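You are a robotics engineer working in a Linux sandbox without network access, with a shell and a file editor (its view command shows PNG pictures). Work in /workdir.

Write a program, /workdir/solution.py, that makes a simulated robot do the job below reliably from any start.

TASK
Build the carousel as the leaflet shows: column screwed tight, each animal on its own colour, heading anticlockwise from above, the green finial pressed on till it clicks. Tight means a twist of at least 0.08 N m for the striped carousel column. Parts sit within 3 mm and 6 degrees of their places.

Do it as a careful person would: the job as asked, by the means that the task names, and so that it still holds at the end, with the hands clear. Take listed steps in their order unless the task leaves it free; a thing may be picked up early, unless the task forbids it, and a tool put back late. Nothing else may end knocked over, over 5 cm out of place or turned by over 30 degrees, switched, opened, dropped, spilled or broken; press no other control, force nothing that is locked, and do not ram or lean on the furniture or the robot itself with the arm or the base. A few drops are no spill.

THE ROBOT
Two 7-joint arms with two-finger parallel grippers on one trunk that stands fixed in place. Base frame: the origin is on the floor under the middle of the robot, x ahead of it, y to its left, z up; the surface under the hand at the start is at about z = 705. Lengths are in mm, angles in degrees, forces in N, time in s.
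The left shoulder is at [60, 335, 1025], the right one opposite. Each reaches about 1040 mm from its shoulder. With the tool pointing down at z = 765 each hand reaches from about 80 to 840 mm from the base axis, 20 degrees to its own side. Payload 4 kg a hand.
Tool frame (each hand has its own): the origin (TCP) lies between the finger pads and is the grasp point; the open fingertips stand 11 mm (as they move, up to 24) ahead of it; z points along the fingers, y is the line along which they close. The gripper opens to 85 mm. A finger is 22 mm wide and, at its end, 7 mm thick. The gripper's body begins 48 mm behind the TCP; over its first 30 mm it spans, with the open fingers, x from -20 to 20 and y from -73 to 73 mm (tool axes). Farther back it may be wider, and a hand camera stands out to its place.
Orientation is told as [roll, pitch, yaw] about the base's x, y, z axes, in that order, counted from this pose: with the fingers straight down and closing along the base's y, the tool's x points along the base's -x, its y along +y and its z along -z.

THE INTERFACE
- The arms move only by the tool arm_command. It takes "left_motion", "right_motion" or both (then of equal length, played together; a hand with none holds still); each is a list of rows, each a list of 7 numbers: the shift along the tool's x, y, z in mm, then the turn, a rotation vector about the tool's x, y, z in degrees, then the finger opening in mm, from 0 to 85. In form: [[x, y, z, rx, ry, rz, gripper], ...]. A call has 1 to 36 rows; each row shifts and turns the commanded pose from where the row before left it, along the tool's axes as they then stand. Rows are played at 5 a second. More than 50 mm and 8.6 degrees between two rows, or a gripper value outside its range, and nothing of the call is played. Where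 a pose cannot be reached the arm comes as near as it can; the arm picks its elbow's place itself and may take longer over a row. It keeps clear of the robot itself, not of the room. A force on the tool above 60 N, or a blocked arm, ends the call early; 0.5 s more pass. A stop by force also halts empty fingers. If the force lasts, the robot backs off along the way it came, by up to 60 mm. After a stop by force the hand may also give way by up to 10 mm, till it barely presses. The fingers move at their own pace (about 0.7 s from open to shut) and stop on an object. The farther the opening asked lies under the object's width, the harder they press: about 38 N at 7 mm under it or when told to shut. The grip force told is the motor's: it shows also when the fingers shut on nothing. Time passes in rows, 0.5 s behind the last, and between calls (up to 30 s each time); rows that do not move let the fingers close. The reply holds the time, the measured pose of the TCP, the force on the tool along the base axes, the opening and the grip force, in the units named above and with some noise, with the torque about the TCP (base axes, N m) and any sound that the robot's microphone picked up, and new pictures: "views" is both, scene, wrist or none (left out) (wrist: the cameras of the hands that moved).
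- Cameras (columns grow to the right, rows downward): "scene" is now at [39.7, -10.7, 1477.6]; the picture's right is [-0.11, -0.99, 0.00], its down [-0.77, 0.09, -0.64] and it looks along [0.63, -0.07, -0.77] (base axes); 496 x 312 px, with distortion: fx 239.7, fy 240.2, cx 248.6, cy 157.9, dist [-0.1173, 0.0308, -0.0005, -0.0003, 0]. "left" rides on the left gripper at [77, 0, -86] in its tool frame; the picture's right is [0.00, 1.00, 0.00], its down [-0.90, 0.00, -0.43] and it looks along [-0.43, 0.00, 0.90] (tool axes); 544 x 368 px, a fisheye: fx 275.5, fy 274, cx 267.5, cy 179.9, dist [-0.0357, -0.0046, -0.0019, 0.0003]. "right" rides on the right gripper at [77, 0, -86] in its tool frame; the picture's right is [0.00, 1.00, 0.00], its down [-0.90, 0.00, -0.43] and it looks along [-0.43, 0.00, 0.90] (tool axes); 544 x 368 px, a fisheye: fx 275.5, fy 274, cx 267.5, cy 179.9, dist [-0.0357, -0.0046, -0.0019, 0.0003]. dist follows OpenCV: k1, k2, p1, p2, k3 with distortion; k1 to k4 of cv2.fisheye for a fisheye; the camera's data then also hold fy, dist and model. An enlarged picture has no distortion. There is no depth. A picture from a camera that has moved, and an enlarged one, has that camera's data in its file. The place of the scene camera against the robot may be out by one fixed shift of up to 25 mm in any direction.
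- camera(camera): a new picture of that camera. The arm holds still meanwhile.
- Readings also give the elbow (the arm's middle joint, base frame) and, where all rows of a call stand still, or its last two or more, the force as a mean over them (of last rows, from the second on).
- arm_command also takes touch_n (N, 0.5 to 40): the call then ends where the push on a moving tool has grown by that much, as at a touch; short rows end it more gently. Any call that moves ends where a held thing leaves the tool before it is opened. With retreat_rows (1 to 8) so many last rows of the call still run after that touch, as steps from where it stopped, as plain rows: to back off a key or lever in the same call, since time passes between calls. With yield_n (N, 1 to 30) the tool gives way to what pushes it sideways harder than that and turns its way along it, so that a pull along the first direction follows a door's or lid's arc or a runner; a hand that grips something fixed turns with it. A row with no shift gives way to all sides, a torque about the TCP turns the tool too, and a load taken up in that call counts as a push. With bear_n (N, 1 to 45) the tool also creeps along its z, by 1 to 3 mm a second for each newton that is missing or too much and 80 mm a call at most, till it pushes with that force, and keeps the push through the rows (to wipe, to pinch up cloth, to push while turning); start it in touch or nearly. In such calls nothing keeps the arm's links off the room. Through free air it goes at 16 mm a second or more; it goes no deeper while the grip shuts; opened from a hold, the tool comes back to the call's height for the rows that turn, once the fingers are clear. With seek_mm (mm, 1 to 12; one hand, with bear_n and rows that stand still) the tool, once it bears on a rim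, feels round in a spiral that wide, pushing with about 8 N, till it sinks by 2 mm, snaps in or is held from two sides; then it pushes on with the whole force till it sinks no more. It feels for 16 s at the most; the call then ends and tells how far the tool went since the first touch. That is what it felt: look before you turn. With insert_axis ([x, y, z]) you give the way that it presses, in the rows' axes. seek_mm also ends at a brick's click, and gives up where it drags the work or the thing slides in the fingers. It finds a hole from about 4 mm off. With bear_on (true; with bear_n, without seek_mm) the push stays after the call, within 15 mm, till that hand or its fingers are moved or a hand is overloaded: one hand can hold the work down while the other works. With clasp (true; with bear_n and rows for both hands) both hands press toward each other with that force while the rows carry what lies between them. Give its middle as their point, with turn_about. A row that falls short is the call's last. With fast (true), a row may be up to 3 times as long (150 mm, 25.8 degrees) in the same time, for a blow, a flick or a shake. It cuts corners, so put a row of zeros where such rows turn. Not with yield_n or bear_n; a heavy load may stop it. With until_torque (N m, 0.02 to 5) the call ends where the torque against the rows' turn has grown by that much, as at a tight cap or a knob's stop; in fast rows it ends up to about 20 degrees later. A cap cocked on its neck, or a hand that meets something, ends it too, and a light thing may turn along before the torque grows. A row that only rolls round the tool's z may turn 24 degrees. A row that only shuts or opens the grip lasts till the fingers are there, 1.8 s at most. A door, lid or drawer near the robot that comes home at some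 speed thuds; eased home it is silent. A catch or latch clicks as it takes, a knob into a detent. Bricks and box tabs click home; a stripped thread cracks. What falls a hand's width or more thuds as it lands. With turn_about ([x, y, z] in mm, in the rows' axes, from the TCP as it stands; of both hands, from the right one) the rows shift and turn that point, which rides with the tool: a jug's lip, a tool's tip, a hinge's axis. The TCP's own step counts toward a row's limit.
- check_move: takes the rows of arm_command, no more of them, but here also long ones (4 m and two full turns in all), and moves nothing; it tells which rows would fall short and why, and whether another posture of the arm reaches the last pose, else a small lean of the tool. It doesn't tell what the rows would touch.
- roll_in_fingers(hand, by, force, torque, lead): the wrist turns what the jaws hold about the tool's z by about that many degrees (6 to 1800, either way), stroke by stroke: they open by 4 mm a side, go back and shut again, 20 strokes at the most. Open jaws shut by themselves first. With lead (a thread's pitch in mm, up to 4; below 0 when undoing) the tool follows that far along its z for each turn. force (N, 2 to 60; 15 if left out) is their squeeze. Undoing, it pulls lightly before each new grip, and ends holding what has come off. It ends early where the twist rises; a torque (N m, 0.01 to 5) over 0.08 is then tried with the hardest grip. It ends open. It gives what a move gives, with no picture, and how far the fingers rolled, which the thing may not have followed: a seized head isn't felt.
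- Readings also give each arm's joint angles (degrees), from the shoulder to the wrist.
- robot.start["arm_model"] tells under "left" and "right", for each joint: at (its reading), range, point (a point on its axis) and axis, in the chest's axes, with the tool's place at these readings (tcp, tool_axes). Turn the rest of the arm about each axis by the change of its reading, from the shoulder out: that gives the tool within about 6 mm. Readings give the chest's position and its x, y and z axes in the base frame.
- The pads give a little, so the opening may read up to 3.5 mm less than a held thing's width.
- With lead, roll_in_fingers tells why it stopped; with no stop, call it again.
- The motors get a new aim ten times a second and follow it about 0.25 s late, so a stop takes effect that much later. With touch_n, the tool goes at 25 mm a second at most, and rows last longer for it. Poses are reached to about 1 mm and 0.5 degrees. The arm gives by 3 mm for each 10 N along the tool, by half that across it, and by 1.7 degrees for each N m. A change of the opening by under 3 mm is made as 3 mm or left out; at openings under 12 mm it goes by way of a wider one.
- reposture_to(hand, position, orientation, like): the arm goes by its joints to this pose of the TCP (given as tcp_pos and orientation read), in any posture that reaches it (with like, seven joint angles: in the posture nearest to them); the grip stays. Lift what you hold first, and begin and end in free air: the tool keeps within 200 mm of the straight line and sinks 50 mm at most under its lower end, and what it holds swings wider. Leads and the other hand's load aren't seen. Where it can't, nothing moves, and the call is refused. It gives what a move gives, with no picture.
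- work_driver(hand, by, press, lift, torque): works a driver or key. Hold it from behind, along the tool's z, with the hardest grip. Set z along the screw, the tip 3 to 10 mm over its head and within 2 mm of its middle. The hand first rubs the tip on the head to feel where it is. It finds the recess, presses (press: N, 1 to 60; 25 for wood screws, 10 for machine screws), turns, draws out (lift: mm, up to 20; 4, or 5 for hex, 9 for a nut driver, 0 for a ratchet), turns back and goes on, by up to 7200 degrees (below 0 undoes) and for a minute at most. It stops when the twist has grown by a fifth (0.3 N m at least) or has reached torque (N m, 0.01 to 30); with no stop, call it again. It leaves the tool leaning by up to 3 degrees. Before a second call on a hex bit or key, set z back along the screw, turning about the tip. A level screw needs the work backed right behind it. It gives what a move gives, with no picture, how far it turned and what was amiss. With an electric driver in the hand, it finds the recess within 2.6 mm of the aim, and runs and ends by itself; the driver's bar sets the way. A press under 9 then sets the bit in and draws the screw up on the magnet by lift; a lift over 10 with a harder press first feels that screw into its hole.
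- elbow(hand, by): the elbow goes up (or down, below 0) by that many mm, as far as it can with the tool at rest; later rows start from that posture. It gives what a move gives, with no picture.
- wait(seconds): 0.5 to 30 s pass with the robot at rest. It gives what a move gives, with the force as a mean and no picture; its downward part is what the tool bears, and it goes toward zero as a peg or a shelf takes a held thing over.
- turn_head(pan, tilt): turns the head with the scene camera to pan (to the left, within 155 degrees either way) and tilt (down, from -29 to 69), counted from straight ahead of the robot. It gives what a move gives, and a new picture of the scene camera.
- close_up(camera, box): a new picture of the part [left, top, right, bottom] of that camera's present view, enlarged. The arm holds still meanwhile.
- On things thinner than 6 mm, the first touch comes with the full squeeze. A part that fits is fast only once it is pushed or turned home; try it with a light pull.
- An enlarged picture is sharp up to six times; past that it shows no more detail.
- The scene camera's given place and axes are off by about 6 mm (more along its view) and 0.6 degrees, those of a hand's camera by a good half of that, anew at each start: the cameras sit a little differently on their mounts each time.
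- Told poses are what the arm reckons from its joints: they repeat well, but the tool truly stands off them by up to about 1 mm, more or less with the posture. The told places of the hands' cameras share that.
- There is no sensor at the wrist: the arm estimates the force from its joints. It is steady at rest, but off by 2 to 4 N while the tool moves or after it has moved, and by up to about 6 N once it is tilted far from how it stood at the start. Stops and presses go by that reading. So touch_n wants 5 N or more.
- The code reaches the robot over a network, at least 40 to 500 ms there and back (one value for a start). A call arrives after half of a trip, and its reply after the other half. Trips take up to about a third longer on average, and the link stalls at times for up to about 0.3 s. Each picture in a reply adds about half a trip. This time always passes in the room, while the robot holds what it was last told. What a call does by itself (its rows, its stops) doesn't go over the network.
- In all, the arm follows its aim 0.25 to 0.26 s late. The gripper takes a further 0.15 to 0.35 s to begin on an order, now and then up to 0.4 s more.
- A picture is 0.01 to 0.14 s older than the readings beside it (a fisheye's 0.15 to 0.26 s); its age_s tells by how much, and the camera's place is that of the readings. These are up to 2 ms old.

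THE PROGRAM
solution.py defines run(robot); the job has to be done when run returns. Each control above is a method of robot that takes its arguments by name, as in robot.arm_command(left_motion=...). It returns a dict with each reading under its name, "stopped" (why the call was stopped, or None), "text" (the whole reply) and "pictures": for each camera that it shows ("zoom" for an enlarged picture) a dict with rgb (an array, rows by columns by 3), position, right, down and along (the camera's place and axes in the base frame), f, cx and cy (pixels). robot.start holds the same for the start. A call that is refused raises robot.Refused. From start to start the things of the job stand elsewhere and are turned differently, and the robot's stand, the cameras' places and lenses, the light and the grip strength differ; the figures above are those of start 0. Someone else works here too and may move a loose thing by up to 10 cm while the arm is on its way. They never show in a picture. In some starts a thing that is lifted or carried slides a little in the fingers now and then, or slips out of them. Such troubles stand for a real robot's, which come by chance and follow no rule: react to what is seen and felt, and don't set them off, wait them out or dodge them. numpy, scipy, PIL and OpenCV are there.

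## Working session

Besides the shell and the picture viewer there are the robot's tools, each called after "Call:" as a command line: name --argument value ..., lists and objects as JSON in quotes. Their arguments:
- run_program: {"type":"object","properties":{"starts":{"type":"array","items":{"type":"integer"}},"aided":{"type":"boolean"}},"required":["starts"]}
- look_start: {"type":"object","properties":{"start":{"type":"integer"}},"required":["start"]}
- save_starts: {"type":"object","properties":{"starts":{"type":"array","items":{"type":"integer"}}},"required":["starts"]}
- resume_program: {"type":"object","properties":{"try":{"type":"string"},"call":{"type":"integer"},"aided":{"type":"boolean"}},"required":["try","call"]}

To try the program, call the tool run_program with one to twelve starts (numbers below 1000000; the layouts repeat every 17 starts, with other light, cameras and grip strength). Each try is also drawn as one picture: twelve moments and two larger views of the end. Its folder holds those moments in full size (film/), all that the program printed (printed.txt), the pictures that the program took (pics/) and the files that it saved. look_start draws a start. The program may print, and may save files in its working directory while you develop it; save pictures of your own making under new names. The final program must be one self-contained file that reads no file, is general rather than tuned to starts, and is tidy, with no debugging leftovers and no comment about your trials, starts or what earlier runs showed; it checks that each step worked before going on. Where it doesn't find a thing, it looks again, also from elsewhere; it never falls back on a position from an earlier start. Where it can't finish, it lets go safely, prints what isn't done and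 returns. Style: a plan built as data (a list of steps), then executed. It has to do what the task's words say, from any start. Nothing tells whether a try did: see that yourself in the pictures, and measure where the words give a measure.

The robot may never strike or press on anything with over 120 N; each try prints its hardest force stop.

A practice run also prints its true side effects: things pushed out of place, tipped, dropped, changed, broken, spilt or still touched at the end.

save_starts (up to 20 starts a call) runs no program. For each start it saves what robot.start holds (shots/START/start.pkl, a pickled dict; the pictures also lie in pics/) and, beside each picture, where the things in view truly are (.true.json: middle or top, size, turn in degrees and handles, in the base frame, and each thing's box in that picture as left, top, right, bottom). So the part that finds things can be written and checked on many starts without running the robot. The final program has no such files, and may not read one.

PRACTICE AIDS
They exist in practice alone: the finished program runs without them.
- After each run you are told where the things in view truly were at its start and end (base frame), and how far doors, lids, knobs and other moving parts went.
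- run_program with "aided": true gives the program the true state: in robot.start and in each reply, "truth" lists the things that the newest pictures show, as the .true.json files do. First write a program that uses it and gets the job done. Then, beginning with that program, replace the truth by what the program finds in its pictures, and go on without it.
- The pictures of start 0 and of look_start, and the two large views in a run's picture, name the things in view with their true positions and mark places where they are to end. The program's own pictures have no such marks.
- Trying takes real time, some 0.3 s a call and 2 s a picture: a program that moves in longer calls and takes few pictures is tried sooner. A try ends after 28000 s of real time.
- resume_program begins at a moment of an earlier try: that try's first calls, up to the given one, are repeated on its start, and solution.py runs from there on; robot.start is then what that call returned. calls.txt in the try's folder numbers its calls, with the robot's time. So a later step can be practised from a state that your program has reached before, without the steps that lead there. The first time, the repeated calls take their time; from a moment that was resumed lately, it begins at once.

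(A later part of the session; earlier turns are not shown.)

```bash
cd /workdir && python3 -c "
import pickle, json, numpy as np
for s in range(17):
    d=pickle.load(open(f'shots/{s}/start.pkl','rb'))
    T={}
    for c in ['scene','left','right']:
        for t in json.load(open(f'shots/{s}/pics/000_{c}.true.json'))['things']:
            T[(t['name'],tuple(t['centre']))]=t
    print('== start',s,d['left_tcp_pos'],d['left_orientation'],d['right_tcp_pos'],d['right_orientation'],d['head pan, tilt'], d['chest position'])
    for k,t in sorted(T.items()):
        print('  ',t['name'],t['centre'],t['size'],t['yaw'],t['tilt'],t['foot_top_z'],{a:b for a,b in t.items() if a not in('name','centre','size','yaw','tilt','foot_top_z','box')})
"
```

```text
== start 0 [437.1, 142.6, 1046.8] [0.0, 0.0, 0.0] [489.4, -235.5, 996.0] [-0.1, 0.0, 0.0] [-6.4, 50.4] [-0.1, -0.1, 1024.8]
   carousel canopy [668.0, -383.0, 730.0] [148.0, 148.0, 38.0] -80.0 0 [711.0, 749.0] {}
   carousel dog [541.0, 329.0, 732.0] [58.0, 20.0, 42.0] -81.0 0 [711.0, 753.0] {}
   carousel duck [633.0, -539.0, 725.0] [58.0, 20.0, 40.0] 119.0 0 [705.0, 744.0] {}
   carousel finial [556.0, 137.0, 724.0] [23.0, 23.0, 27.0] -89.0 0 [711.0, 738.0] {}
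   carousel fish [545.0, 215.0, 729.0] [56.0, 20.0, 36.0] -101.0 0 [711.0, 747.0] {}
   carousel foot [647.0, -20.0, 741.0] [132.0, 132.0, 72.0] 43.0 0 [705.0, 777.0] {}
   carousel platform [659.0, 296.0, 725.0] [150.0, 150.0, 28.0] -69.0 0 [711.0, 739.0] {}
   carousel pole [563.0, -233.0, 761.0] [8.0, 8.0, 100.0] -90.0 0 [711.0, 811.0] {}
   carousel pole [613.0, -233.0, 761.0] [8.0, 8.0, 100.0] -90.0 0 [711.0, 811.0] {}
   carousel pole [663.0, -233.0, 761.0] [8.0, 8.0, 100.0] -90.0 0 [711.0, 811.0] {}
   carousel pole [713.0, -233.0, 761.0] [8.0, 8.0, 100.0] -90.0 0 [711.0, 811.0] {}
   carousel rabbit [552.0, -424.0, 733.0] [56.0, 20.0, 45.0] -80.0 0 [711.0, 756.0] {}
   striped carousel column [631.0, 146.0, 765.0] [26.0, 26.0, 109.0] -89.0 0 [711.0, 820.0] {}
   wooden play tray [629.0, 246.0, 712.0] [300.0, 260.0, 14.0] -89.0 0 [705.0, 719.0] {}
   wooden play tray [638.0, -338.0, 718.0] [300.0, 260.0, 26.0] -90.0 0 [705.0, 731.0] {}
   wooden spacer ring [711.0, 147.0, 717.0] [40.0, 40.0, 12.0] -89.0 0 [711.0, 723.0] {}
== start 1 [523.2, 146.8, 990.7] [0.0, 0.1, 0.2] [484.6, -246.1, 992.3] [0.0, -0.1, 0.1] [-9.3, 50.8] [-0.1, 0.0, 1024.8]
   carousel canopy [665.0, -395.0, 730.0] [148.0, 148.0, 38.0] -80.0 0 [711.0, 749.0] {}
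   carousel dog [567.0, 304.0, 732.0] [58.0, 20.0, 42.0] -85.0 0 [711.0, 753.0] {}
   carousel duck [530.0, -305.0, 731.0] [58.0, 20.0, 40.0] -149.0 0 [711.0, 751.0] {}
   carousel finial [569.0, 112.0, 724.0] [23.0, 23.0, 27.0] -93.0 0 [711.0, 738.0] {}
   carousel fish [564.0, 190.0, 729.0] [56.0, 20.0, 36.0] -105.0 0 [711.0, 747.0] {}
   carousel foot [659.0, -62.0, 741.0] [132.0, 132.0, 72.0] -78.0 0 [705.0, 777.0] {}
   carousel platform [683.0, 264.0, 725.0] [150.0, 150.0, 28.0] -73.0 0 [711.0, 739.0] {}
   carousel pole [560.0, -245.0, 761.0] [8.0, 8.0, 100.0] -90.0 0 [711.0, 811.0] {}
   carousel pole [610.0, -245.0, 761.0] [8.0, 8.0, 100.0] -90.0 0 [711.0, 811.0] {}
   carousel pole [660.0, -245.0, 761.0] [8.0, 8.0, 100.0] -90.0 0 [711.0, 811.0] {}
   carousel pole [710.0, -245.0, 761.0] [8.0, 8.0, 100.0] -90.0 0 [711.0, 811.0] {}
   carousel rabbit [533.0, -393.0, 734.0] [56.0, 20.0, 45.0] -14.0 3 [711.0, 758.0] {}
   striped carousel column [644.0, 116.0, 765.0] [26.0, 26.0, 109.0] -93.0 0 [711.0, 820.0] {}
   wooden play tray [635.0, -350.0, 718.0] [300.0, 260.0, 26.0] -90.0 0 [705.0, 731.0] {}
   wooden play tray [650.0, 215.0, 712.0] [300.0, 260.0, 14.0] -93.0 0 [705.0, 719.0] {}
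   wooden spacer ring [724.0, 111.0, 717.0] [40.0, 40.0, 12.0] -93.0 0 [711.0, 723.0] {}
== start 2 [451.3, 87.5, 1051.2] [-0.1, 0.0, 0.0] [449.3, -305.9, 1057.5] [0.1, -0.1, 0.0] [-4.4, 53.2] [0.1, 0.0, 1024.8]
   carousel canopy [612.0, -425.0, 730.0] [148.0, 148.0, 38.0] -73.0 0 [711.0, 749.0] {}
   carousel dog [509.0, 273.0, 732.0] [58.0, 20.0, 42.0] -89.0 0 [711.0, 753.0] {}
   carousel duck [488.0, -379.0, 731.0] [58.0, 20.0, 40.0] 92.0 0 [711.0, 750.0] {}
   carousel finial [497.0, 81.0, 724.0] [23.0, 23.0, 27.0] -97.0 0 [711.0, 738.0] {}
   carousel fish [497.0, 160.0, 729.0] [56.0, 20.0, 36.0] -109.0 0 [711.0, 747.0] {}
   carousel foot [541.0, -106.0, 741.0] [132.0, 132.0, 72.0] -87.0 0 [705.0, 777.0] {}
   carousel platform [622.0, 224.0, 725.0] [150.0, 150.0, 28.0] -77.0 0 [711.0, 739.0] {}
   carousel pole [490.0, -289.0, 761.0] [8.0, 8.0, 100.0] -83.0 0 [711.0, 811.0] {}
   carousel pole [540.0, -283.0, 761.0] [8.0, 8.0, 100.0] -83.0 0 [711.0, 811.0] {}
   carousel pole [589.0, -277.0, 761.0] [8.0, 8.0, 100.0] -83.0 0 [711.0, 811.0] {}
   carousel pole [639.0, -271.0, 761.0] [8.0, 8.0, 100.0] -83.0 0 [711.0, 811.0] {}
   carousel rabbit [502.0, -479.0, 733.0] [56.0, 20.0, 45.0] -73.0 0 [711.0, 756.0] {}
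   striped carousel column [573.0, 79.0, 765.0] [26.0, 26.0, 109.0] -97.0 0 [711.0, 820.0] {}
   wooden play tray [577.0, -384.0, 718.0] [300.0, 260.0, 26.0] -83.0 0 [705.0, 731.0] {}
   wooden play tray [586.0, 178.0, 712.0] [300.0, 260.0, 14.0] -97.0 0 [705.0, 719.0] {}
   wooden spacer ring [652.0, 69.0, 717.0] [40.0, 40.0, 12.0] -97.0 0 [711.0, 723.0] {}
== start 3 [476.7, 260.7, 1038.8] [0.0, 0.0, 0.0] [525.0, -139.9, 977.7] [0.0, 0.0, 0.0] [6.0, 51.3] [0.1, -0.1, 1024.8]
   carousel canopy [661.0, -284.0, 730.0] [148.0, 148.0, 38.0] 175.0 0 [711.0, 749.0] {}
   carousel dog [533.0, 449.0, 732.0] [58.0, 20.0, 42.0] -77.0 0 [711.0, 753.0] {}
   carousel duck [547.0, -234.0, 731.0] [58.0, 20.0, 40.0] 85.0 0 [711.0, 750.0] {}
   carousel finial [564.0, 259.0, 724.0] [23.0, 23.0, 27.0] -85.0 0 [711.0, 738.0] {}
   carousel fish [547.0, 336.0, 729.0] [56.0, 20.0, 36.0] -97.0 0 [711.0, 747.0] {}
   carousel foot [671.0, 55.0, 741.0] [132.0, 132.0, 72.0] 112.0 0 [705.0, 777.0] {}
   carousel platform [654.0, 426.0, 725.0] [150.0, 150.0, 28.0] -65.0 0 [711.0, 739.0] {}
   carousel pole [560.0, -145.0, 761.0] [8.0, 8.0, 100.0] -90.0 0 [711.0, 811.0] {}
   carousel pole [610.0, -145.0, 761.0] [8.0, 8.0, 100.0] -90.0 0 [711.0, 811.0] {}
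   carousel pole [660.0, -145.0, 761.0] [8.0, 8.0, 100.0] -90.0 0 [711.0, 811.0] {}
   carousel pole [710.0, -145.0, 761.0] [8.0, 8.0, 100.0] -90.0 0 [711.0, 811.0] {}
   carousel rabbit [536.0, -321.0, 733.0] [56.0, 20.0, 45.0] 154.0 0 [711.0, 756.0] {}
   striped carousel column [638.0, 274.0, 765.0] [26.0, 26.0, 109.0] -85.0 0 [711.0, 820.0] {}
   wooden play tray [629.0, 373.0, 712.0] [300.0, 260.0, 14.0] -85.0 0 [705.0, 719.0] {}
   wooden play tray [635.0, -250.0, 718.0] [300.0, 260.0, 26.0] -90.0 0 [705.0, 731.0] {}
   wooden spacer ring [718.0, 281.0, 717.0] [40.0, 40.0, 12.0] -85.0 0 [711.0, 723.0] {}
== start 4 [537.9, 80.1, 976.4] [0.0, 0.0, 0.0] [553.8, -418.1, 955.0] [0.0, 0.0, 0.0] [-17.1, 49.2] [0.1, -0.0, 1024.8]
   carousel canopy [771.0, -484.0, 730.0] [148.0, 148.0, 38.0] -78.0 0 [711.0, 749.0] {}
   carousel dog [656.0, 236.0, 732.0] [58.0, 20.0, 42.0] -87.0 0 [711.0, 753.0] {}
   carousel duck [651.0, -426.0, 731.0] [58.0, 20.0, 40.0] 87.0 0 [711.0, 750.0] {}
   carousel finial [651.0, 44.0, 724.0] [23.0, 23.0, 27.0] -95.0 0 [711.0, 738.0] {}
   carousel fish [648.0, 123.0, 729.0] [56.0, 20.0, 36.0] -107.0 0 [711.0, 747.0] {}
   carousel foot [731.0, -154.0, 741.0] [132.0, 132.0, 72.0] -91.0 0 [705.0, 777.0] {}
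   carousel platform [770.0, 191.0, 725.0] [150.0, 150.0, 28.0] -75.0 0 [711.0, 739.0] {}
   carousel pole [662.0, -337.0, 761.0] [8.0, 8.0, 100.0] -88.0 0 [711.0, 811.0] {}
   carousel pole [712.0, -336.0, 761.0] [8.0, 8.0, 100.0] -88.0 0 [711.0, 811.0] {}
   carousel pole [762.0, -334.0, 761.0] [8.0, 8.0, 100.0] -88.0 0 [711.0, 811.0] {}
   carousel pole [812.0, -333.0, 761.0] [8.0, 8.0, 100.0] -88.0 0 [711.0, 811.0] {}
   carousel rabbit [656.0, -528.0, 733.0] [56.0, 20.0, 45.0] -78.0 0 [711.0, 756.0] {}
   striped carousel column [726.0, 45.0, 765.0] [26.0, 26.0, 109.0] -95.0 0 [711.0, 820.0] {}
   wooden play tray [736.0, 144.0, 712.0] [300.0, 260.0, 14.0] -95.0 0 [705.0, 719.0] {}
   wooden play tray [740.0, -440.0, 718.0] [300.0, 260.0, 26.0] -88.0 0 [705.0, 731.0] {}
   wooden spacer ring [806.0, 37.0, 717.0] [40.0, 40.0, 12.0] -95.0 0 [711.0, 723.0] {}
== start 5 [446.5, 106.6, 1047.6] [-0.1, 0.1, -0.1] [548.6, -303.2, 968.7] [0.0, 0.0, 0.0] [-17.4, 52.4] [-0.0, 0.1, 1024.9]
   blue stacking ring [835.0, -320.0, 714.0] [60.0, 60.0, 18.0] -90.0 0 [705.0, 723.0] {}
   carousel canopy [663.0, -443.0, 730.0] [148.0, 148.0, 38.0] -81.0 0 [711.0, 749.0] {}
   carousel dog [573.0, 309.0, 732.0] [58.0, 20.0, 42.0] -87.0 0 [711.0, 753.0] {}
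   carousel duck [630.0, -327.0, 731.0] [58.0, 20.0, 40.0] -166.0 0 [711.0, 750.0] {}
   carousel finial [568.0, 117.0, 724.0] [23.0, 23.0, 27.0] -95.0 0 [711.0, 738.0] {}
   carousel fish [565.0, 196.0, 729.0] [56.0, 20.0, 36.0] -107.0 0 [711.0, 747.0] {}
   carousel foot [638.0, -105.0, 741.0] [132.0, 132.0, 72.0] 91.0 0 [705.0, 777.0] {}
   carousel platform [687.0, 264.0, 725.0] [150.0, 150.0, 28.0] -75.0 0 [711.0, 739.0] {}
   carousel pole [561.0, -291.0, 761.0] [8.0, 8.0, 100.0] -91.0 0 [711.0, 811.0] {}
   carousel pole [611.0, -292.0, 761.0] [8.0, 8.0, 100.0] -91.0 0 [711.0, 811.0] {}
   carousel pole [661.0, -293.0, 761.0] [8.0, 8.0, 100.0] -91.0 0 [711.0, 811.0] {}
   carousel pole [711.0, -294.0, 761.0] [8.0, 8.0, 100.0] -91.0 0 [711.0, 811.0] {}
   carousel rabbit [585.0, -565.0, 731.0] [56.0, 20.0, 45.0] -157.0 11 [704.0, 758.0] {}
   striped carousel column [643.0, 118.0, 765.0] [26.0, 26.0, 109.0] -95.0 0 [711.0, 820.0] {}
   wooden play tray [634.0, -398.0, 718.0] [300.0, 260.0, 26.0] -91.0 0 [705.0, 731.0] {}
   wooden spacer ring [723.0, 110.0, 717.0] [40.0, 40.0, 12.0] -95.0 0 [711.0, 723.0] {}
== start 6 [493.9, 226.7, 1043.6] [0.0, 0.0, 0.0] [432.9, -154.3, 1058.7] [0.0, 0.0, 0.0] [0.4, 50.8] [0.1, -0.1, 1024.8]
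   carousel canopy [704.0, -365.0, 730.0] [148.0, 148.0, 38.0] -85.0 0 [711.0, 749.0] {}
   carousel dog [588.0, 326.0, 732.0] [58.0, 20.0, 42.0] -80.0 0 [711.0, 753.0] {}
   carousel duck [591.0, -295.0, 731.0] [58.0, 20.0, 40.0] 80.0 0 [711.0, 750.0] {}
   carousel finial [608.0, 135.0, 724.0] [23.0, 23.0, 27.0] -88.0 0 [711.0, 738.0] {}
   carousel fish [595.0, 213.0, 729.0] [56.0, 20.0, 36.0] -100.0 0 [711.0, 747.0] {}
   carousel foot [613.0, -22.0, 741.0] [132.0, 132.0, 72.0] 78.0 0 [705.0, 777.0] {}
   carousel platform [707.0, 297.0, 725.0] [150.0, 150.0, 28.0] -68.0 0 [711.0, 739.0] {}
   carousel pole [611.0, -207.0, 761.0] [8.0, 8.0, 100.0] -95.0 0 [711.0, 811.0] {}
   carousel pole [661.0, -211.0, 761.0] [8.0, 8.0, 100.0] -95.0 0 [711.0, 811.0] {}
   carousel pole [711.0, -215.0, 761.0] [8.0, 8.0, 100.0] -95.0 0 [711.0, 811.0] {}
   carousel pole [760.0, -219.0, 761.0] [8.0, 8.0, 100.0] -95.0 0 [711.0, 811.0] {}
   carousel rabbit [585.0, -396.0, 733.0] [56.0, 20.0, 45.0] -85.0 0 [711.0, 756.0] {}
   striped carousel column [682.0, 146.0, 765.0] [26.0, 26.0, 109.0] -88.0 0 [711.0, 820.0] {}
   wooden play tray [677.0, -318.0, 718.0] [300.0, 260.0, 26.0] -95.0 0 [705.0, 731.0] {}
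   wooden play tray [679.0, 246.0, 712.0] [300.0, 260.0, 14.0] -88.0 0 [705.0, 719.0] {}
   wooden spacer ring [762.0, 149.0, 717.0] [40.0, 40.0, 12.0] -88.0 0 [711.0, 723.0] {}
== start 7 [432.1, 158.5, 1053.3] [0.0, 0.1, 0.1] [470.9, -271.7, 1037.1] [0.0, -0.1, -0.1] [-8.1, 44.4] [-0.0, -0.1, 1024.8]
   carousel canopy [755.0, -423.0, 730.0] [148.0, 148.0, 38.0] -76.0 0 [711.0, 749.0] {}
   carousel dog [652.0, 288.0, 732.0] [58.0, 20.0, 42.0] -86.0 0 [711.0, 753.0] {}
   carousel duck [633.0, -371.0, 731.0] [58.0, 20.0, 40.0] 89.0 0 [711.0, 750.0] {}
   carousel finial [651.0, 95.0, 724.0] [23.0, 23.0, 27.0] -94.0 0 [711.0, 738.0] {}
   carousel fish [647.0, 174.0, 729.0] [56.0, 20.0, 36.0] -106.0 0 [711.0, 747.0] {}
   carousel foot [707.0, -78.0, 741.0] [132.0, 132.0, 72.0] 124.0 0 [705.0, 777.0] {}
   carousel platform [767.0, 246.0, 725.0] [150.0, 150.0, 28.0] -74.0 0 [711.0, 739.0] {}
   carousel pole [639.0, -281.0, 761.0] [8.0, 8.0, 100.0] -86.0 0 [711.0, 811.0] {}
   carousel pole [689.0, -277.0, 761.0] [8.0, 8.0, 100.0] -86.0 0 [711.0, 811.0] {}
   carousel pole [738.0, -273.0, 761.0] [8.0, 8.0, 100.0] -86.0 0 [711.0, 811.0] {}
   carousel pole [788.0, -270.0, 761.0] [8.0, 8.0, 100.0] -86.0 0 [711.0, 811.0] {}
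   carousel rabbit [700.0, -578.0, 727.0] [56.0, 20.0, 45.0] 119.0 0 [705.0, 750.0] {}
   striped carousel column [726.0, 98.0, 765.0] [26.0, 26.0, 109.0] -94.0 0 [711.0, 820.0] {}
   wooden play tray [722.0, -380.0, 718.0] [300.0, 260.0, 26.0] -86.0 0 [705.0, 731.0] {}
   wooden spacer ring [806.0, 92.0, 717.0] [40.0, 40.0, 12.0] -94.0 0 [711.0, 723.0] {}
== start 8 [539.4, 238.2, 989.4] [0.0, 0.0, -0.1] [444.9, -115.6, 1058.6] [0.1, 0.0, 0.0] [2.0, 51.2] [0.2, -0.0, 1024.7]
   carousel canopy [685.0, -294.0, 730.0] [148.0, 148.0, 38.0] -103.0 0 [711.0, 749.0] {}
   carousel dog [539.0, 432.0, 732.0] [58.0, 20.0, 42.0] -86.0 0 [711.0, 753.0] {}
   carousel duck [535.0, -355.0, 731.0] [58.0, 20.0, 40.0] 41.0 0 [711.0, 750.0] {}
   carousel finial [538.0, 239.0, 724.0] [23.0, 23.0, 27.0] -94.0 0 [711.0, 738.0] {}
   carousel fish [533.0, 318.0, 729.0] [56.0, 20.0, 36.0] -106.0 0 [711.0, 747.0] {}
   carousel foot [610.0, 27.0, 741.0] [132.0, 132.0, 72.0] 51.0 0 [705.0, 777.0] {}
   carousel platform [654.0, 389.0, 725.0] [150.0, 150.0, 28.0] -74.0 0 [711.0, 739.0] {}
   carousel pole [560.0, -145.0, 761.0] [8.0, 8.0, 100.0] -90.0 0 [711.0, 811.0] {}
   carousel pole [610.0, -145.0, 761.0] [8.0, 8.0, 100.0] -90.0 0 [711.0, 811.0] {}
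   carousel pole [660.0, -145.0, 761.0] [8.0, 8.0, 100.0] -90.0 0 [711.0, 811.0] {}
   carousel pole [710.0, -145.0, 761.0] [8.0, 8.0, 100.0] -90.0 0 [711.0, 811.0] {}
   carousel rabbit [547.0, -445.0, 715.0] [56.0, 20.0, 45.0] 148.0 90 [705.0, 725.0] {}
   striped carousel column [613.0, 242.0, 765.0] [26.0, 26.0, 109.0] -94.0 0 [711.0, 820.0] {}
   wooden play tray [620.0, 341.0, 712.0] [300.0, 260.0, 14.0] -94.0 0 [705.0, 719.0] {}
   wooden play tray [635.0, -250.0, 718.0] [300.0, 260.0, 26.0] -90.0 0 [705.0, 731.0] {}
   wooden spacer ring [693.0, 236.0, 717.0] [40.0, 40.0, 12.0] -94.0 0 [711.0, 723.0] {}
== start 9 [529.4, 122.4, 952.9] [0.0, 0.0, 0.0] [547.2, -348.2, 1002.8] [0.0, 0.0, 0.0] [-2.0, 51.1] [-0.1, -0.0, 1024.9]
   carousel canopy [665.0, -395.0, 730.0] [148.0, 148.0, 38.0] -80.0 0 [711.0, 749.0] {}
   carousel dog [558.0, 308.0, 732.0] [58.0, 20.0, 42.0] -85.0 0 [711.0, 753.0] {}
   carousel duck [547.0, -334.0, 731.0] [58.0, 20.0, 40.0] 85.0 0 [711.0, 750.0] {}
   carousel finial [560.0, 116.0, 724.0] [23.0, 23.0, 27.0] -93.0 0 [711.0, 738.0] {}
   carousel fish [555.0, 194.0, 729.0] [56.0, 20.0, 36.0] -105.0 0 [711.0, 747.0] {}
   carousel foot [632.0, -57.0, 741.0] [132.0, 132.0, 72.0] 178.0 0 [705.0, 777.0] {}
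   carousel platform [674.0, 268.0, 725.0] [150.0, 150.0, 28.0] -73.0 0 [711.0, 739.0] {}
   carousel pole [560.0, -245.0, 761.0] [8.0, 8.0, 100.0] -90.0 0 [711.0, 811.0] {}
   carousel pole [610.0, -245.0, 761.0] [8.0, 8.0, 100.0] -90.0 0 [711.0, 811.0] {}
   carousel pole [660.0, -245.0, 761.0] [8.0, 8.0, 100.0] -90.0 0 [711.0, 811.0] {}
   carousel pole [710.0, -245.0, 761.0] [8.0, 8.0, 100.0] -90.0 0 [711.0, 811.0] {}
   carousel rabbit [549.0, -435.0, 733.0] [56.0, 20.0, 45.0] -80.0 0 [711.0, 756.0] {}
   striped carousel column [636.0, 120.0, 765.0] [26.0, 26.0, 109.0] -93.0 0 [711.0, 820.0] {}
   wooden play tray [635.0, -350.0, 718.0] [300.0, 260.0, 26.0] -90.0 0 [705.0, 731.0] {}
   wooden play tray [641.0, 219.0, 712.0] [300.0, 260.0, 14.0] -93.0 0 [705.0, 719.0] {}
   wooden spacer ring [716.0, 115.0, 717.0] [40.0, 40.0, 12.0] -93.0 0 [711.0, 723.0] {}
== start 10 [530.7, 117.9, 1006.4] [0.0, 0.0, 0.0] [544.5, -310.9, 973.6] [-0.2, -0.1, 0.1] [-8.5, 47.8] [0.1, -0.1, 1024.8]
   carousel canopy [765.0, -445.0, 730.0] [148.0, 148.0, 38.0] -80.0 0 [711.0, 749.0] {}
   carousel dog [631.0, 282.0, 732.0] [58.0, 20.0, 42.0] -81.0 0 [711.0, 753.0] {}
   carousel duck [647.0, -384.0, 731.0] [58.0, 20.0, 40.0] 85.0 0 [711.0, 750.0] {}
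   carousel finial [646.0, 90.0, 724.0] [23.0, 23.0, 27.0] -89.0 0 [711.0, 738.0] {}
   carousel fish [635.0, 168.0, 729.0] [56.0, 20.0, 36.0] -101.0 0 [711.0, 747.0] {}
   carousel foot [654.0, -120.0, 741.0] [132.0, 132.0, 72.0] -125.0 0 [705.0, 777.0] {}
   carousel platform [749.0, 250.0, 725.0] [150.0, 150.0, 28.0] -69.0 0 [711.0, 739.0] {}
   carousel pole [660.0, -295.0, 761.0] [8.0, 8.0, 100.0] -90.0 0 [711.0, 811.0] {}
   carousel pole [710.0, -295.0, 761.0] [8.0, 8.0, 100.0] -90.0 0 [711.0, 811.0] {}
   carousel pole [760.0, -295.0, 761.0] [8.0, 8.0, 100.0] -90.0 0 [711.0, 811.0] {}
   carousel pole [810.0, -295.0, 761.0] [8.0, 8.0, 100.0] -90.0 0 [711.0, 811.0] {}
   carousel rabbit [718.0, -583.0, 727.0] [56.0, 20.0, 45.0] 11.0 0 [705.0, 750.0] {}
   striped carousel column [721.0, 99.0, 765.0] [26.0, 26.0, 109.0] -89.0 0 [711.0, 820.0] {}
   wooden play tray [720.0, 199.0, 712.0] [300.0, 260.0, 14.0] -89.0 0 [705.0, 719.0] {}
   wooden play tray [735.0, -400.0, 718.0] [300.0, 260.0, 26.0] -90.0 0 [705.0, 731.0] {}
   wooden spacer ring [801.0, 100.0, 717.0] [40.0, 40.0, 12.0] -89.0 0 [711.0, 723.0] {}
== start 11 [516.7, 167.4, 959.1] [0.0, 0.0, 0.0] [500.1, -212.8, 1052.9] [0.0, 0.0, -0.1] [-1.3, 50.1] [0.1, 0.0, 1024.7]
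   carousel canopy [709.0, -282.0, 730.0] [148.0, 148.0, 38.0] 95.0 0 [711.0, 749.0] {}
   carousel dog [595.0, 351.0, 732.0] [58.0, 20.0, 42.0] -85.0 0 [711.0, 753.0] {}
   carousel duck [585.0, -274.0, 731.0] [58.0, 20.0, 40.0] 72.0 0 [711.0, 750.0] {}
   carousel finial [598.0, 158.0, 724.0] [23.0, 23.0, 27.0] -93.0 0 [711.0, 738.0] {}
   carousel fish [592.0, 237.0, 729.0] [56.0, 20.0, 36.0] -105.0 0 [711.0, 747.0] {}
   carousel foot [697.0, -19.0, 741.0] [132.0, 132.0, 72.0] -116.0 0 [705.0, 777.0] {}
   carousel platform [711.0, 311.0, 725.0] [150.0, 150.0, 28.0] -73.0 0 [711.0, 739.0] {}
   carousel pole [614.0, -172.0, 761.0] [8.0, 8.0, 100.0] -93.0 0 [711.0, 811.0] {}
   carousel pole [664.0, -174.0, 761.0] [8.0, 8.0, 100.0] -93.0 0 [711.0, 811.0] {}
   carousel pole [714.0, -176.0, 761.0] [8.0, 8.0, 100.0] -93.0 0 [711.0, 811.0] {}
   carousel pole [764.0, -179.0, 761.0] [8.0, 8.0, 100.0] -93.0 0 [711.0, 811.0] {}
   carousel rabbit [669.0, -490.0, 727.0] [56.0, 20.0, 45.0] 43.0 0 [705.0, 750.0] {}
   striped carousel column [673.0, 162.0, 765.0] [26.0, 26.0, 109.0] -93.0 0 [711.0, 820.0] {}
   wooden play tray [678.0, 262.0, 712.0] [300.0, 260.0, 14.0] -93.0 0 [705.0, 719.0] {}
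   wooden play tray [684.0, -280.0, 718.0] [300.0, 260.0, 26.0] -93.0 0 [705.0, 731.0] {}
   wooden spacer ring [753.0, 158.0, 717.0] [40.0, 40.0, 12.0] -93.0 0 [711.0, 723.0] {}
== start 12 [520.2, 159.0, 956.3] [-0.1, -0.1, 0.0] [462.9, -284.9, 1053.4] [0.0, 0.0, -0.1] [-9.7, 50.6] [-0.0, 0.1, 1024.9]
   carousel canopy [665.0, -445.0, 730.0] [148.0, 148.0, 38.0] -80.0 0 [711.0, 749.0] {}
   carousel dog [546.0, 258.0, 732.0] [58.0, 20.0, 42.0] -88.0 0 [711.0, 753.0] {}
   carousel duck [542.0, -335.0, 731.0] [58.0, 20.0, 40.0] -1.0 0 [711.0, 750.0] {}
   carousel finial [540.0, 65.0, 724.0] [23.0, 23.0, 27.0] -96.0 0 [711.0, 738.0] {}
   carousel fish [538.0, 144.0, 729.0] [56.0, 20.0, 36.0] -108.0 0 [711.0, 747.0] {}
   carousel foot [598.0, -111.0, 741.0] [132.0, 132.0, 72.0] 40.0 0 [705.0, 777.0] {}
   carousel platform [660.0, 213.0, 725.0] [150.0, 150.0, 28.0] -76.0 0 [711.0, 739.0] {}
   carousel pole [560.0, -295.0, 761.0] [8.0, 8.0, 100.0] -90.0 0 [711.0, 811.0] {}
   carousel pole [610.0, -295.0, 761.0] [8.0, 8.0, 100.0] -90.0 0 [711.0, 811.0] {}
   carousel pole [660.0, -295.0, 761.0] [8.0, 8.0, 100.0] -90.0 0 [711.0, 811.0] {}
   carousel pole [710.0, -295.0, 761.0] [8.0, 8.0, 100.0] -90.0 0 [711.0, 811.0] {}
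   carousel rabbit [535.0, -520.0, 733.0] [56.0, 20.0, 45.0] -105.0 0 [711.0, 756.0] {}
   striped carousel column [615.0, 66.0, 765.0] [26.0, 26.0, 109.0] -96.0 0 [711.0, 820.0] {}
   wooden play tray [625.0, 166.0, 712.0] [300.0, 260.0, 14.0] -96.0 0 [705.0, 719.0] {}
   wooden play tray [635.0, -400.0, 718.0] [300.0, 260.0, 26.0] -90.0 0 [705.0, 731.0] {}
   wooden spacer ring [695.0, 58.0, 717.0] [40.0, 40.0, 12.0] -96.0 0 [711.0, 723.0] {}
== start 13 [500.9, 210.4, 1052.6] [0.0, 0.0, 0.0] [513.0, -178.9, 1045.7] [0.0, 0.0, 0.0] [-1.0, 48.7] [0.1, 0.1, 1024.7]
   carousel canopy [715.0, -306.0, 730.0] [148.0, 148.0, 38.0] -78.0 0 [711.0, 749.0] {}
   carousel dog [646.0, 431.0, 732.0] [58.0, 20.0, 42.0] -95.0 0 [711.0, 753.0] {}
   carousel duck [595.0, -249.0, 731.0] [58.0, 20.0, 40.0] 87.0 0 [711.0, 750.0] {}
   carousel finial [617.0, 241.0, 724.0] [23.0, 23.0, 27.0] -103.0 0 [711.0, 738.0] {}
   carousel fish [624.0, 319.0, 729.0] [56.0, 20.0, 36.0] -115.0 0 [711.0, 747.0] {}
   carousel foot [674.0, 49.0, 741.0] [132.0, 132.0, 72.0] -67.0 0 [705.0, 777.0] {}
   carousel platform [753.0, 372.0, 725.0] [150.0, 150.0, 28.0] -83.0 0 [711.0, 739.0] {}
   carousel pole [605.0, -159.0, 761.0] [8.0, 8.0, 100.0] -88.0 0 [711.0, 811.0] {}
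   carousel pole [655.0, -158.0, 761.0] [8.0, 8.0, 100.0] -88.0 0 [711.0, 811.0] {}
   carousel pole [705.0, -156.0, 761.0] [8.0, 8.0, 100.0] -88.0 0 [711.0, 811.0] {}
   carousel pole [755.0, -155.0, 761.0] [8.0, 8.0, 100.0] -88.0 0 [711.0, 811.0] {}
   carousel rabbit [602.0, -377.0, 733.0] [56.0, 20.0, 45.0] 100.0 0 [711.0, 756.0] {}
   striped carousel column [692.0, 232.0, 765.0] [26.0, 26.0, 109.0] -103.0 0 [711.0, 820.0] {}
   wooden play tray [684.0, -262.0, 718.0] [300.0, 260.0, 26.0] -88.0 0 [705.0, 731.0] {}
   wooden play tray [713.0, 330.0, 712.0] [300.0, 260.0, 14.0] -103.0 0 [705.0, 719.0] {}
   wooden spacer ring [770.0, 215.0, 717.0] [40.0, 40.0, 12.0] -103.0 0 [711.0, 723.0] {}
== start 14 [448.3, 103.2, 1050.6] [0.0, 0.1, 0.0] [572.9, -384.7, 987.7] [0.0, 0.0, 0.0] [-8.8, 55.0] [0.1, 0.0, 1024.9]
   blue stacking ring [785.0, -320.0, 714.0] [60.0, 60.0, 18.0] -90.0 0 [705.0, 723.0] {}
   carousel canopy [602.0, -443.0, 730.0] [148.0, 148.0, 38.0] -82.0 0 [711.0, 749.0] {}
   carousel dog [473.0, 297.0, 732.0] [58.0, 20.0, 42.0] -81.0 0 [711.0, 753.0] {}
   carousel duck [515.0, -572.0, 726.0] [58.0, 20.0, 40.0] -73.0 9 [702.0, 750.0] {}
   carousel finial [488.0, 105.0, 724.0] [23.0, 23.0, 27.0] -89.0 0 [711.0, 738.0] {}
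   carousel fish [477.0, 183.0, 729.0] [56.0, 20.0, 36.0] -101.0 0 [711.0, 747.0] {}
   carousel foot [517.0, -122.0, 741.0] [132.0, 132.0, 72.0] 152.0 0 [705.0, 777.0] {}
   carousel platform [591.0, 264.0, 725.0] [150.0, 150.0, 28.0] -69.0 0 [711.0, 739.0] {}
   carousel pole [501.0, -290.0, 761.0] [8.0, 8.0, 100.0] -92.0 0 [711.0, 811.0] {}
   carousel pole [551.0, -291.0, 761.0] [8.0, 8.0, 100.0] -92.0 0 [711.0, 811.0] {}
   carousel pole [601.0, -293.0, 761.0] [8.0, 8.0, 100.0] -92.0 0 [711.0, 811.0] {}
   carousel pole [651.0, -294.0, 761.0] [8.0, 8.0, 100.0] -92.0 0 [711.0, 811.0] {}
   carousel rabbit [485.0, -480.0, 733.0] [56.0, 20.0, 45.0] -82.0 0 [711.0, 756.0] {}
   striped carousel column [562.0, 114.0, 765.0] [26.0, 26.0, 109.0] -89.0 0 [711.0, 820.0] {}
   wooden play tray [573.0, -397.0, 718.0] [300.0, 260.0, 26.0] -92.0 0 [705.0, 731.0] {}
   wooden spacer ring [642.0, 114.0, 717.0] [40.0, 40.0, 12.0] -89.0 0 [711.0, 723.0] {}
== start 15 [494.2, 223.8, 1042.8] [0.0, 0.1, -0.1] [510.8, -186.9, 977.1] [0.0, -0.1, -0.1] [-4.3, 49.8] [-0.2, 0.0, 1024.8]
   carousel canopy [706.0, -366.0, 730.0] [148.0, 148.0, 38.0] -84.0 0 [711.0, 749.0] {}
   carousel dog [589.0, 345.0, 732.0] [58.0, 20.0, 42.0] -79.0 0 [711.0, 753.0] {}
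   carousel duck [593.0, -296.0, 731.0] [58.0, 20.0, 40.0] 81.0 0 [711.0, 750.0] {}
   carousel finial [611.0, 154.0, 724.0] [23.0, 23.0, 27.0] -87.0 0 [711.0, 738.0] {}
   carousel fish [597.0, 231.0, 729.0] [56.0, 20.0, 36.0] -99.0 0 [711.0, 747.0] {}
   carousel foot [643.0, -58.0, 741.0] [132.0, 132.0, 72.0] -19.0 0 [705.0, 777.0] {}
   carousel platform [708.0, 317.0, 725.0] [150.0, 150.0, 28.0] -67.0 0 [711.0, 739.0] {}
   carousel pole [613.0, -208.0, 761.0] [8.0, 8.0, 100.0] -94.0 0 [711.0, 811.0] {}
   carousel pole [663.0, -212.0, 761.0] [8.0, 8.0, 100.0] -94.0 0 [711.0, 811.0] {}
   carousel pole [713.0, -216.0, 761.0] [8.0, 8.0, 100.0] -94.0 0 [711.0, 811.0] {}
   carousel pole [762.0, -220.0, 761.0] [8.0, 8.0, 100.0] -94.0 0 [711.0, 811.0] {}
   carousel rabbit [618.0, -541.0, 727.0] [56.0, 20.0, 45.0] -19.0 0 [705.0, 750.0] {}
   striped carousel column [685.0, 165.0, 765.0] [26.0, 26.0, 109.0] -87.0 0 [711.0, 820.0] {}
   wooden play tray [680.0, -319.0, 718.0] [300.0, 260.0, 26.0] -94.0 0 [705.0, 731.0] {}
   wooden play tray [680.0, 265.0, 712.0] [300.0, 260.0, 14.0] -87.0 0 [705.0, 719.0] {}
   wooden spacer ring [765.0, 169.0, 717.0] [40.0, 40.0, 12.0] -87.0 0 [711.0, 723.0] {}
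== start 16 [455.8, 296.3, 1050.7] [-0.1, -0.1, 0.0] [436.4, -144.1, 1051.6] [0.0, 0.0, 0.0] [2.4, 54.7] [-0.0, -0.0, 1024.9]
   carousel canopy [620.0, -246.0, 730.0] [148.0, 148.0, 38.0] -104.0 0 [711.0, 749.0] {}
   carousel dog [515.0, 452.0, 732.0] [58.0, 20.0, 42.0] -90.0 0 [711.0, 753.0] {}
   carousel duck [484.0, -223.0, 731.0] [58.0, 20.0, 40.0] 85.0 0 [711.0, 750.0] {}
   carousel finial [501.0, 260.0, 724.0] [23.0, 23.0, 27.0] -98.0 0 [711.0, 738.0] {}
   carousel fish [502.0, 339.0, 729.0] [56.0, 20.0, 36.0] -110.0 0 [711.0, 747.0] {}
   carousel foot [521.0, 33.0, 741.0] [132.0, 132.0, 72.0] 94.0 0 [705.0, 777.0] {}
   carousel platform [627.0, 402.0, 725.0] [150.0, 150.0, 28.0] -78.0 0 [711.0, 739.0] {}
   carousel pole [497.0, -134.0, 761.0] [8.0, 8.0, 100.0] -90.0 0 [711.0, 811.0] {}
   carousel pole [547.0, -134.0, 761.0] [8.0, 8.0, 100.0] -90.0 0 [711.0, 811.0] {}
   carousel pole [597.0, -134.0, 761.0] [8.0, 8.0, 100.0] -90.0 0 [711.0, 811.0] {}
   carousel pole [647.0, -134.0, 761.0] [8.0, 8.0, 100.0] -90.0 0 [711.0, 811.0] {}
   carousel rabbit [485.0, -324.0, 733.0] [56.0, 20.0, 45.0] -80.0 0 [711.0, 756.0] {}
   striped carousel column [576.0, 258.0, 765.0] [26.0, 26.0, 109.0] -98.0 0 [711.0, 820.0] {}
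   wooden play tray [572.0, -239.0, 718.0] [300.0, 260.0, 26.0] -90.0 0 [705.0, 731.0] {}
   wooden play tray [590.0, 357.0, 712.0] [300.0, 260.0, 14.0] -98.0 0 [705.0, 719.0] {}
   wooden spacer ring [655.0, 247.0, 717.0] [40.0, 40.0, 12.0] -98.0 0 [711.0, 723.0] {}
```

```bash
cd /workdir && mkdir -p tmp && python3 -c "
import pickle, numpy as np, cv2
for part,rng in enumerate([range(0,9),range(9,17)]):
    ims=[]
    for s in rng:
        d=pickle.load(open(f'shots/{s}/start.pkl','rb'))
        im=d['pictures']['scene']['rgb'][:,:,::-1].copy()
        cv2.putText(im,str(s),(5,20),0,0.7,(0,255,255),2)
        ims.append(im)
    while len(ims)<9: ims.append(np.zeros_like(ims[0]))
    cv2.imwrite(f'tmp/scenes{part}.png',np.vstack([np.hstack(ims[i*3:i*3+3]) for i in range(3)]))
"
```

```text
(no output)
```

View /workdir/tmp/scenes0.png

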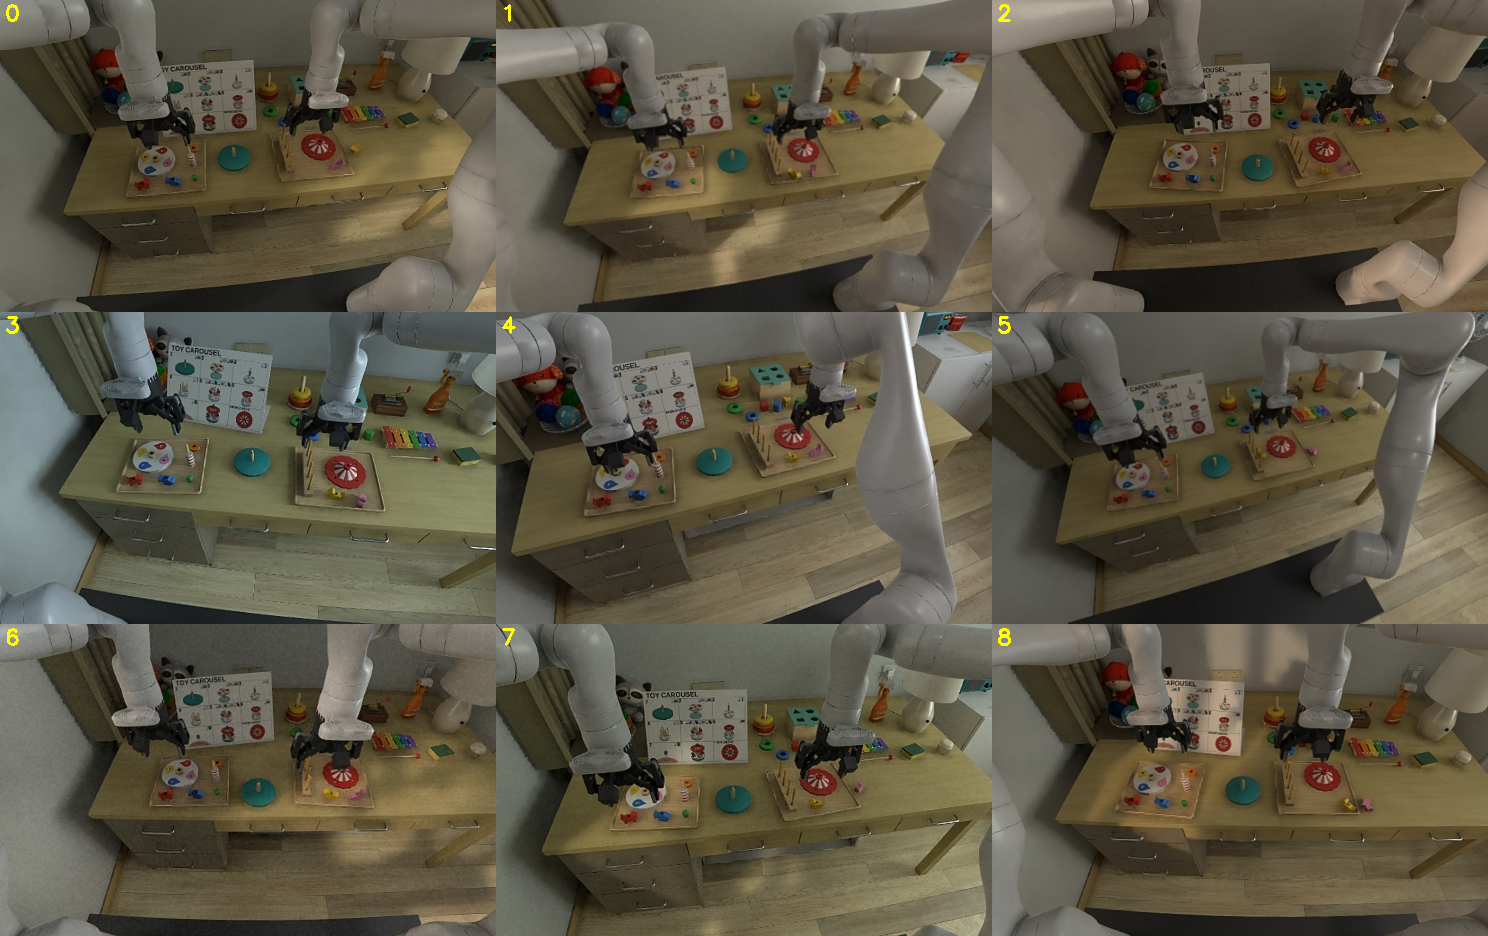

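View /workdir/tmp/scenes1.png

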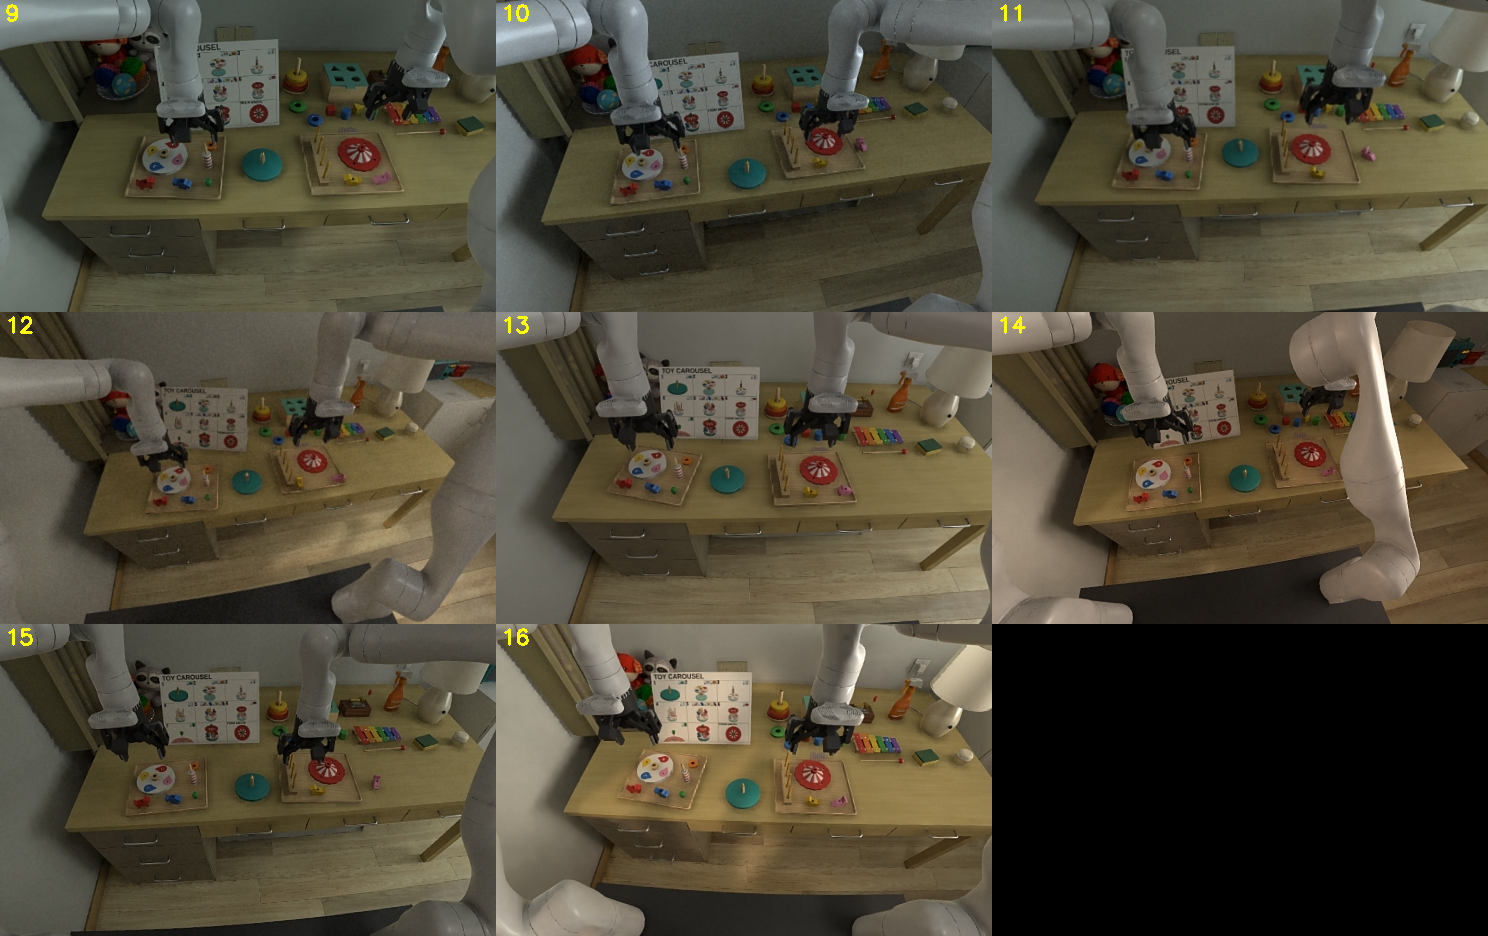

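```bash
mkdir -p /workdir/dev && cd /workdir && cat > dev/base0.py <<'EOF'
import numpy as np, cv2, pickle, time
from scipy.spatial.transform import Rotation as Rot
R0 = np.diag([-1., 1., -1.])
def rpy2R(o):
    return Rot.from_euler('xyz', o, degrees=True).as_matrix() @ R0
class Bot:
    def __init__(s, robot):
        s.r = robot; s.last = robot.start; s.n = 0
        s.cmd = {h: (np.array(robot.start[h+'_tcp_pos'], float), rpy2R(robot.start[h+'_orientation'])) for h in ('left','right')}
        s.grip = {h: min(85., robot.start[h+'_opening']) for h in ('left','right')}
    def pose(s, h):
        return np.array(s.last[h+'_tcp_pos'], float), rpy2R(s.last[h+'_orientation'])
    def rows(s, h, p, R, g=None, step=40., ang=8.):
        p0, Ra = s.pose(h)
        g = s.grip[h] if g is None else g
        rv = Rot.from_matrix(Ra.T @ R).as_rotvec(degrees=True)
        n = int(max(1, np.ceil(np.linalg.norm(p-p0)/step), np.ceil(np.linalg.norm(rv)/ang)))
        out = []; Rc = Ra
        for i in range(n):
            out.append(list(Rc.T @ ((p-p0)/n)) + list(rv/n) + [g])
            Rc = Rc @ Rot.from_rotvec(rv/n, degrees=True).as_matrix()
        return [[float(x) for x in r] for r in out]
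    def go(s, h, p, o=(0,0,0), g=None, views=None, **kw):
        R = rpy2R(o) if np.ndim(o) == 1 else o
        rows = s.rows(h, np.array(p, float), R, g)
        if g is not None: s.grip[h] = g
        if views: kw['views'] = views
        for i in range(0, len(rows), 36):
            s.last = s.r.arm_command(**{h+'_motion': rows[i:i+36]}, **kw)
        print('go', h, np.round(p,1), '->', s.last[h+'_tcp_pos'], s.last[h+'_orientation'], s.last['stopped'])
        return s.last
    def save(s, name, rep, key):
        pic = rep['pictures'][key]
        cv2.imwrite(name+'.png', pic['rgb'][:, :, ::-1])
        pickle.dump(pic, open(name+'.pkl', 'wb'))
        return pic
def project(pic, P):
    P = np.atleast_2d(P) - pic['position']
    x, y, z = P @ pic['right'], P @ pic['down'], P @ pic['along']
    d = pic.get('dist'); m = pic.get('model')
    if m == 'fisheye':
        r = np.hypot(x, y) + 1e-9; t = np.arctan2(r, z)
        td = t*(1+d[0]*t**2+d[1]*t**4+d[2]*t**6+d[3]*t**8)
        a, b = x/r*td, y/r*td
    else:
        a, b = x/z, y/z
        if m == 'radial':
            r2 = a*a+b*b; k = 1+d[0]*r2+d[1]*r2**2+d[4]*r2**3
            a, b = a*k+2*d[2]*a*b+d[3]*(r2+2*a*a), b*k+d[2]*(r2+2*b*b)+2*d[3]*a*b
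    return np.stack([pic['cx']+pic['f']*a, pic['cy']+pic.get('fy', pic['f'])*b], -1)
EOF
cat dev/base0.py > solution.py; cat >> solution.py <<'EOF'
def run(robot):
    b = Bot(robot)
    b.go('left', [400, 420, 1050])
    r = robot.close_up(camera='scene', box=[150, 40, 270, 130]); b.save('leaf_scene', r, 'zoom'); print(r['text'])
    print({k: (v.shape if k == 'rgb' else v) for k, v in r['pictures']['zoom'].items()})
    b.go('right', [400, -350, 1050])
    r = b.go('left', [680, 190, 960], (0, -25, 0), views='wrist'); b.save('leaf_hand', r, 'left'); print(r['text'])
    for i, (x, y) in enumerate([(150,40),(270,40),(150,130),(270,130)]):
        r = robot.close_up(camera='left', box=[x, y, x+130, y+100]); b.save(f'leaf_z{i}', r, 'zoom')
    print({k: (v.shape if k == 'rgb' else v) for k, v in r['pictures']['zoom'].items()})
EOF
```

```text
(no output)
```

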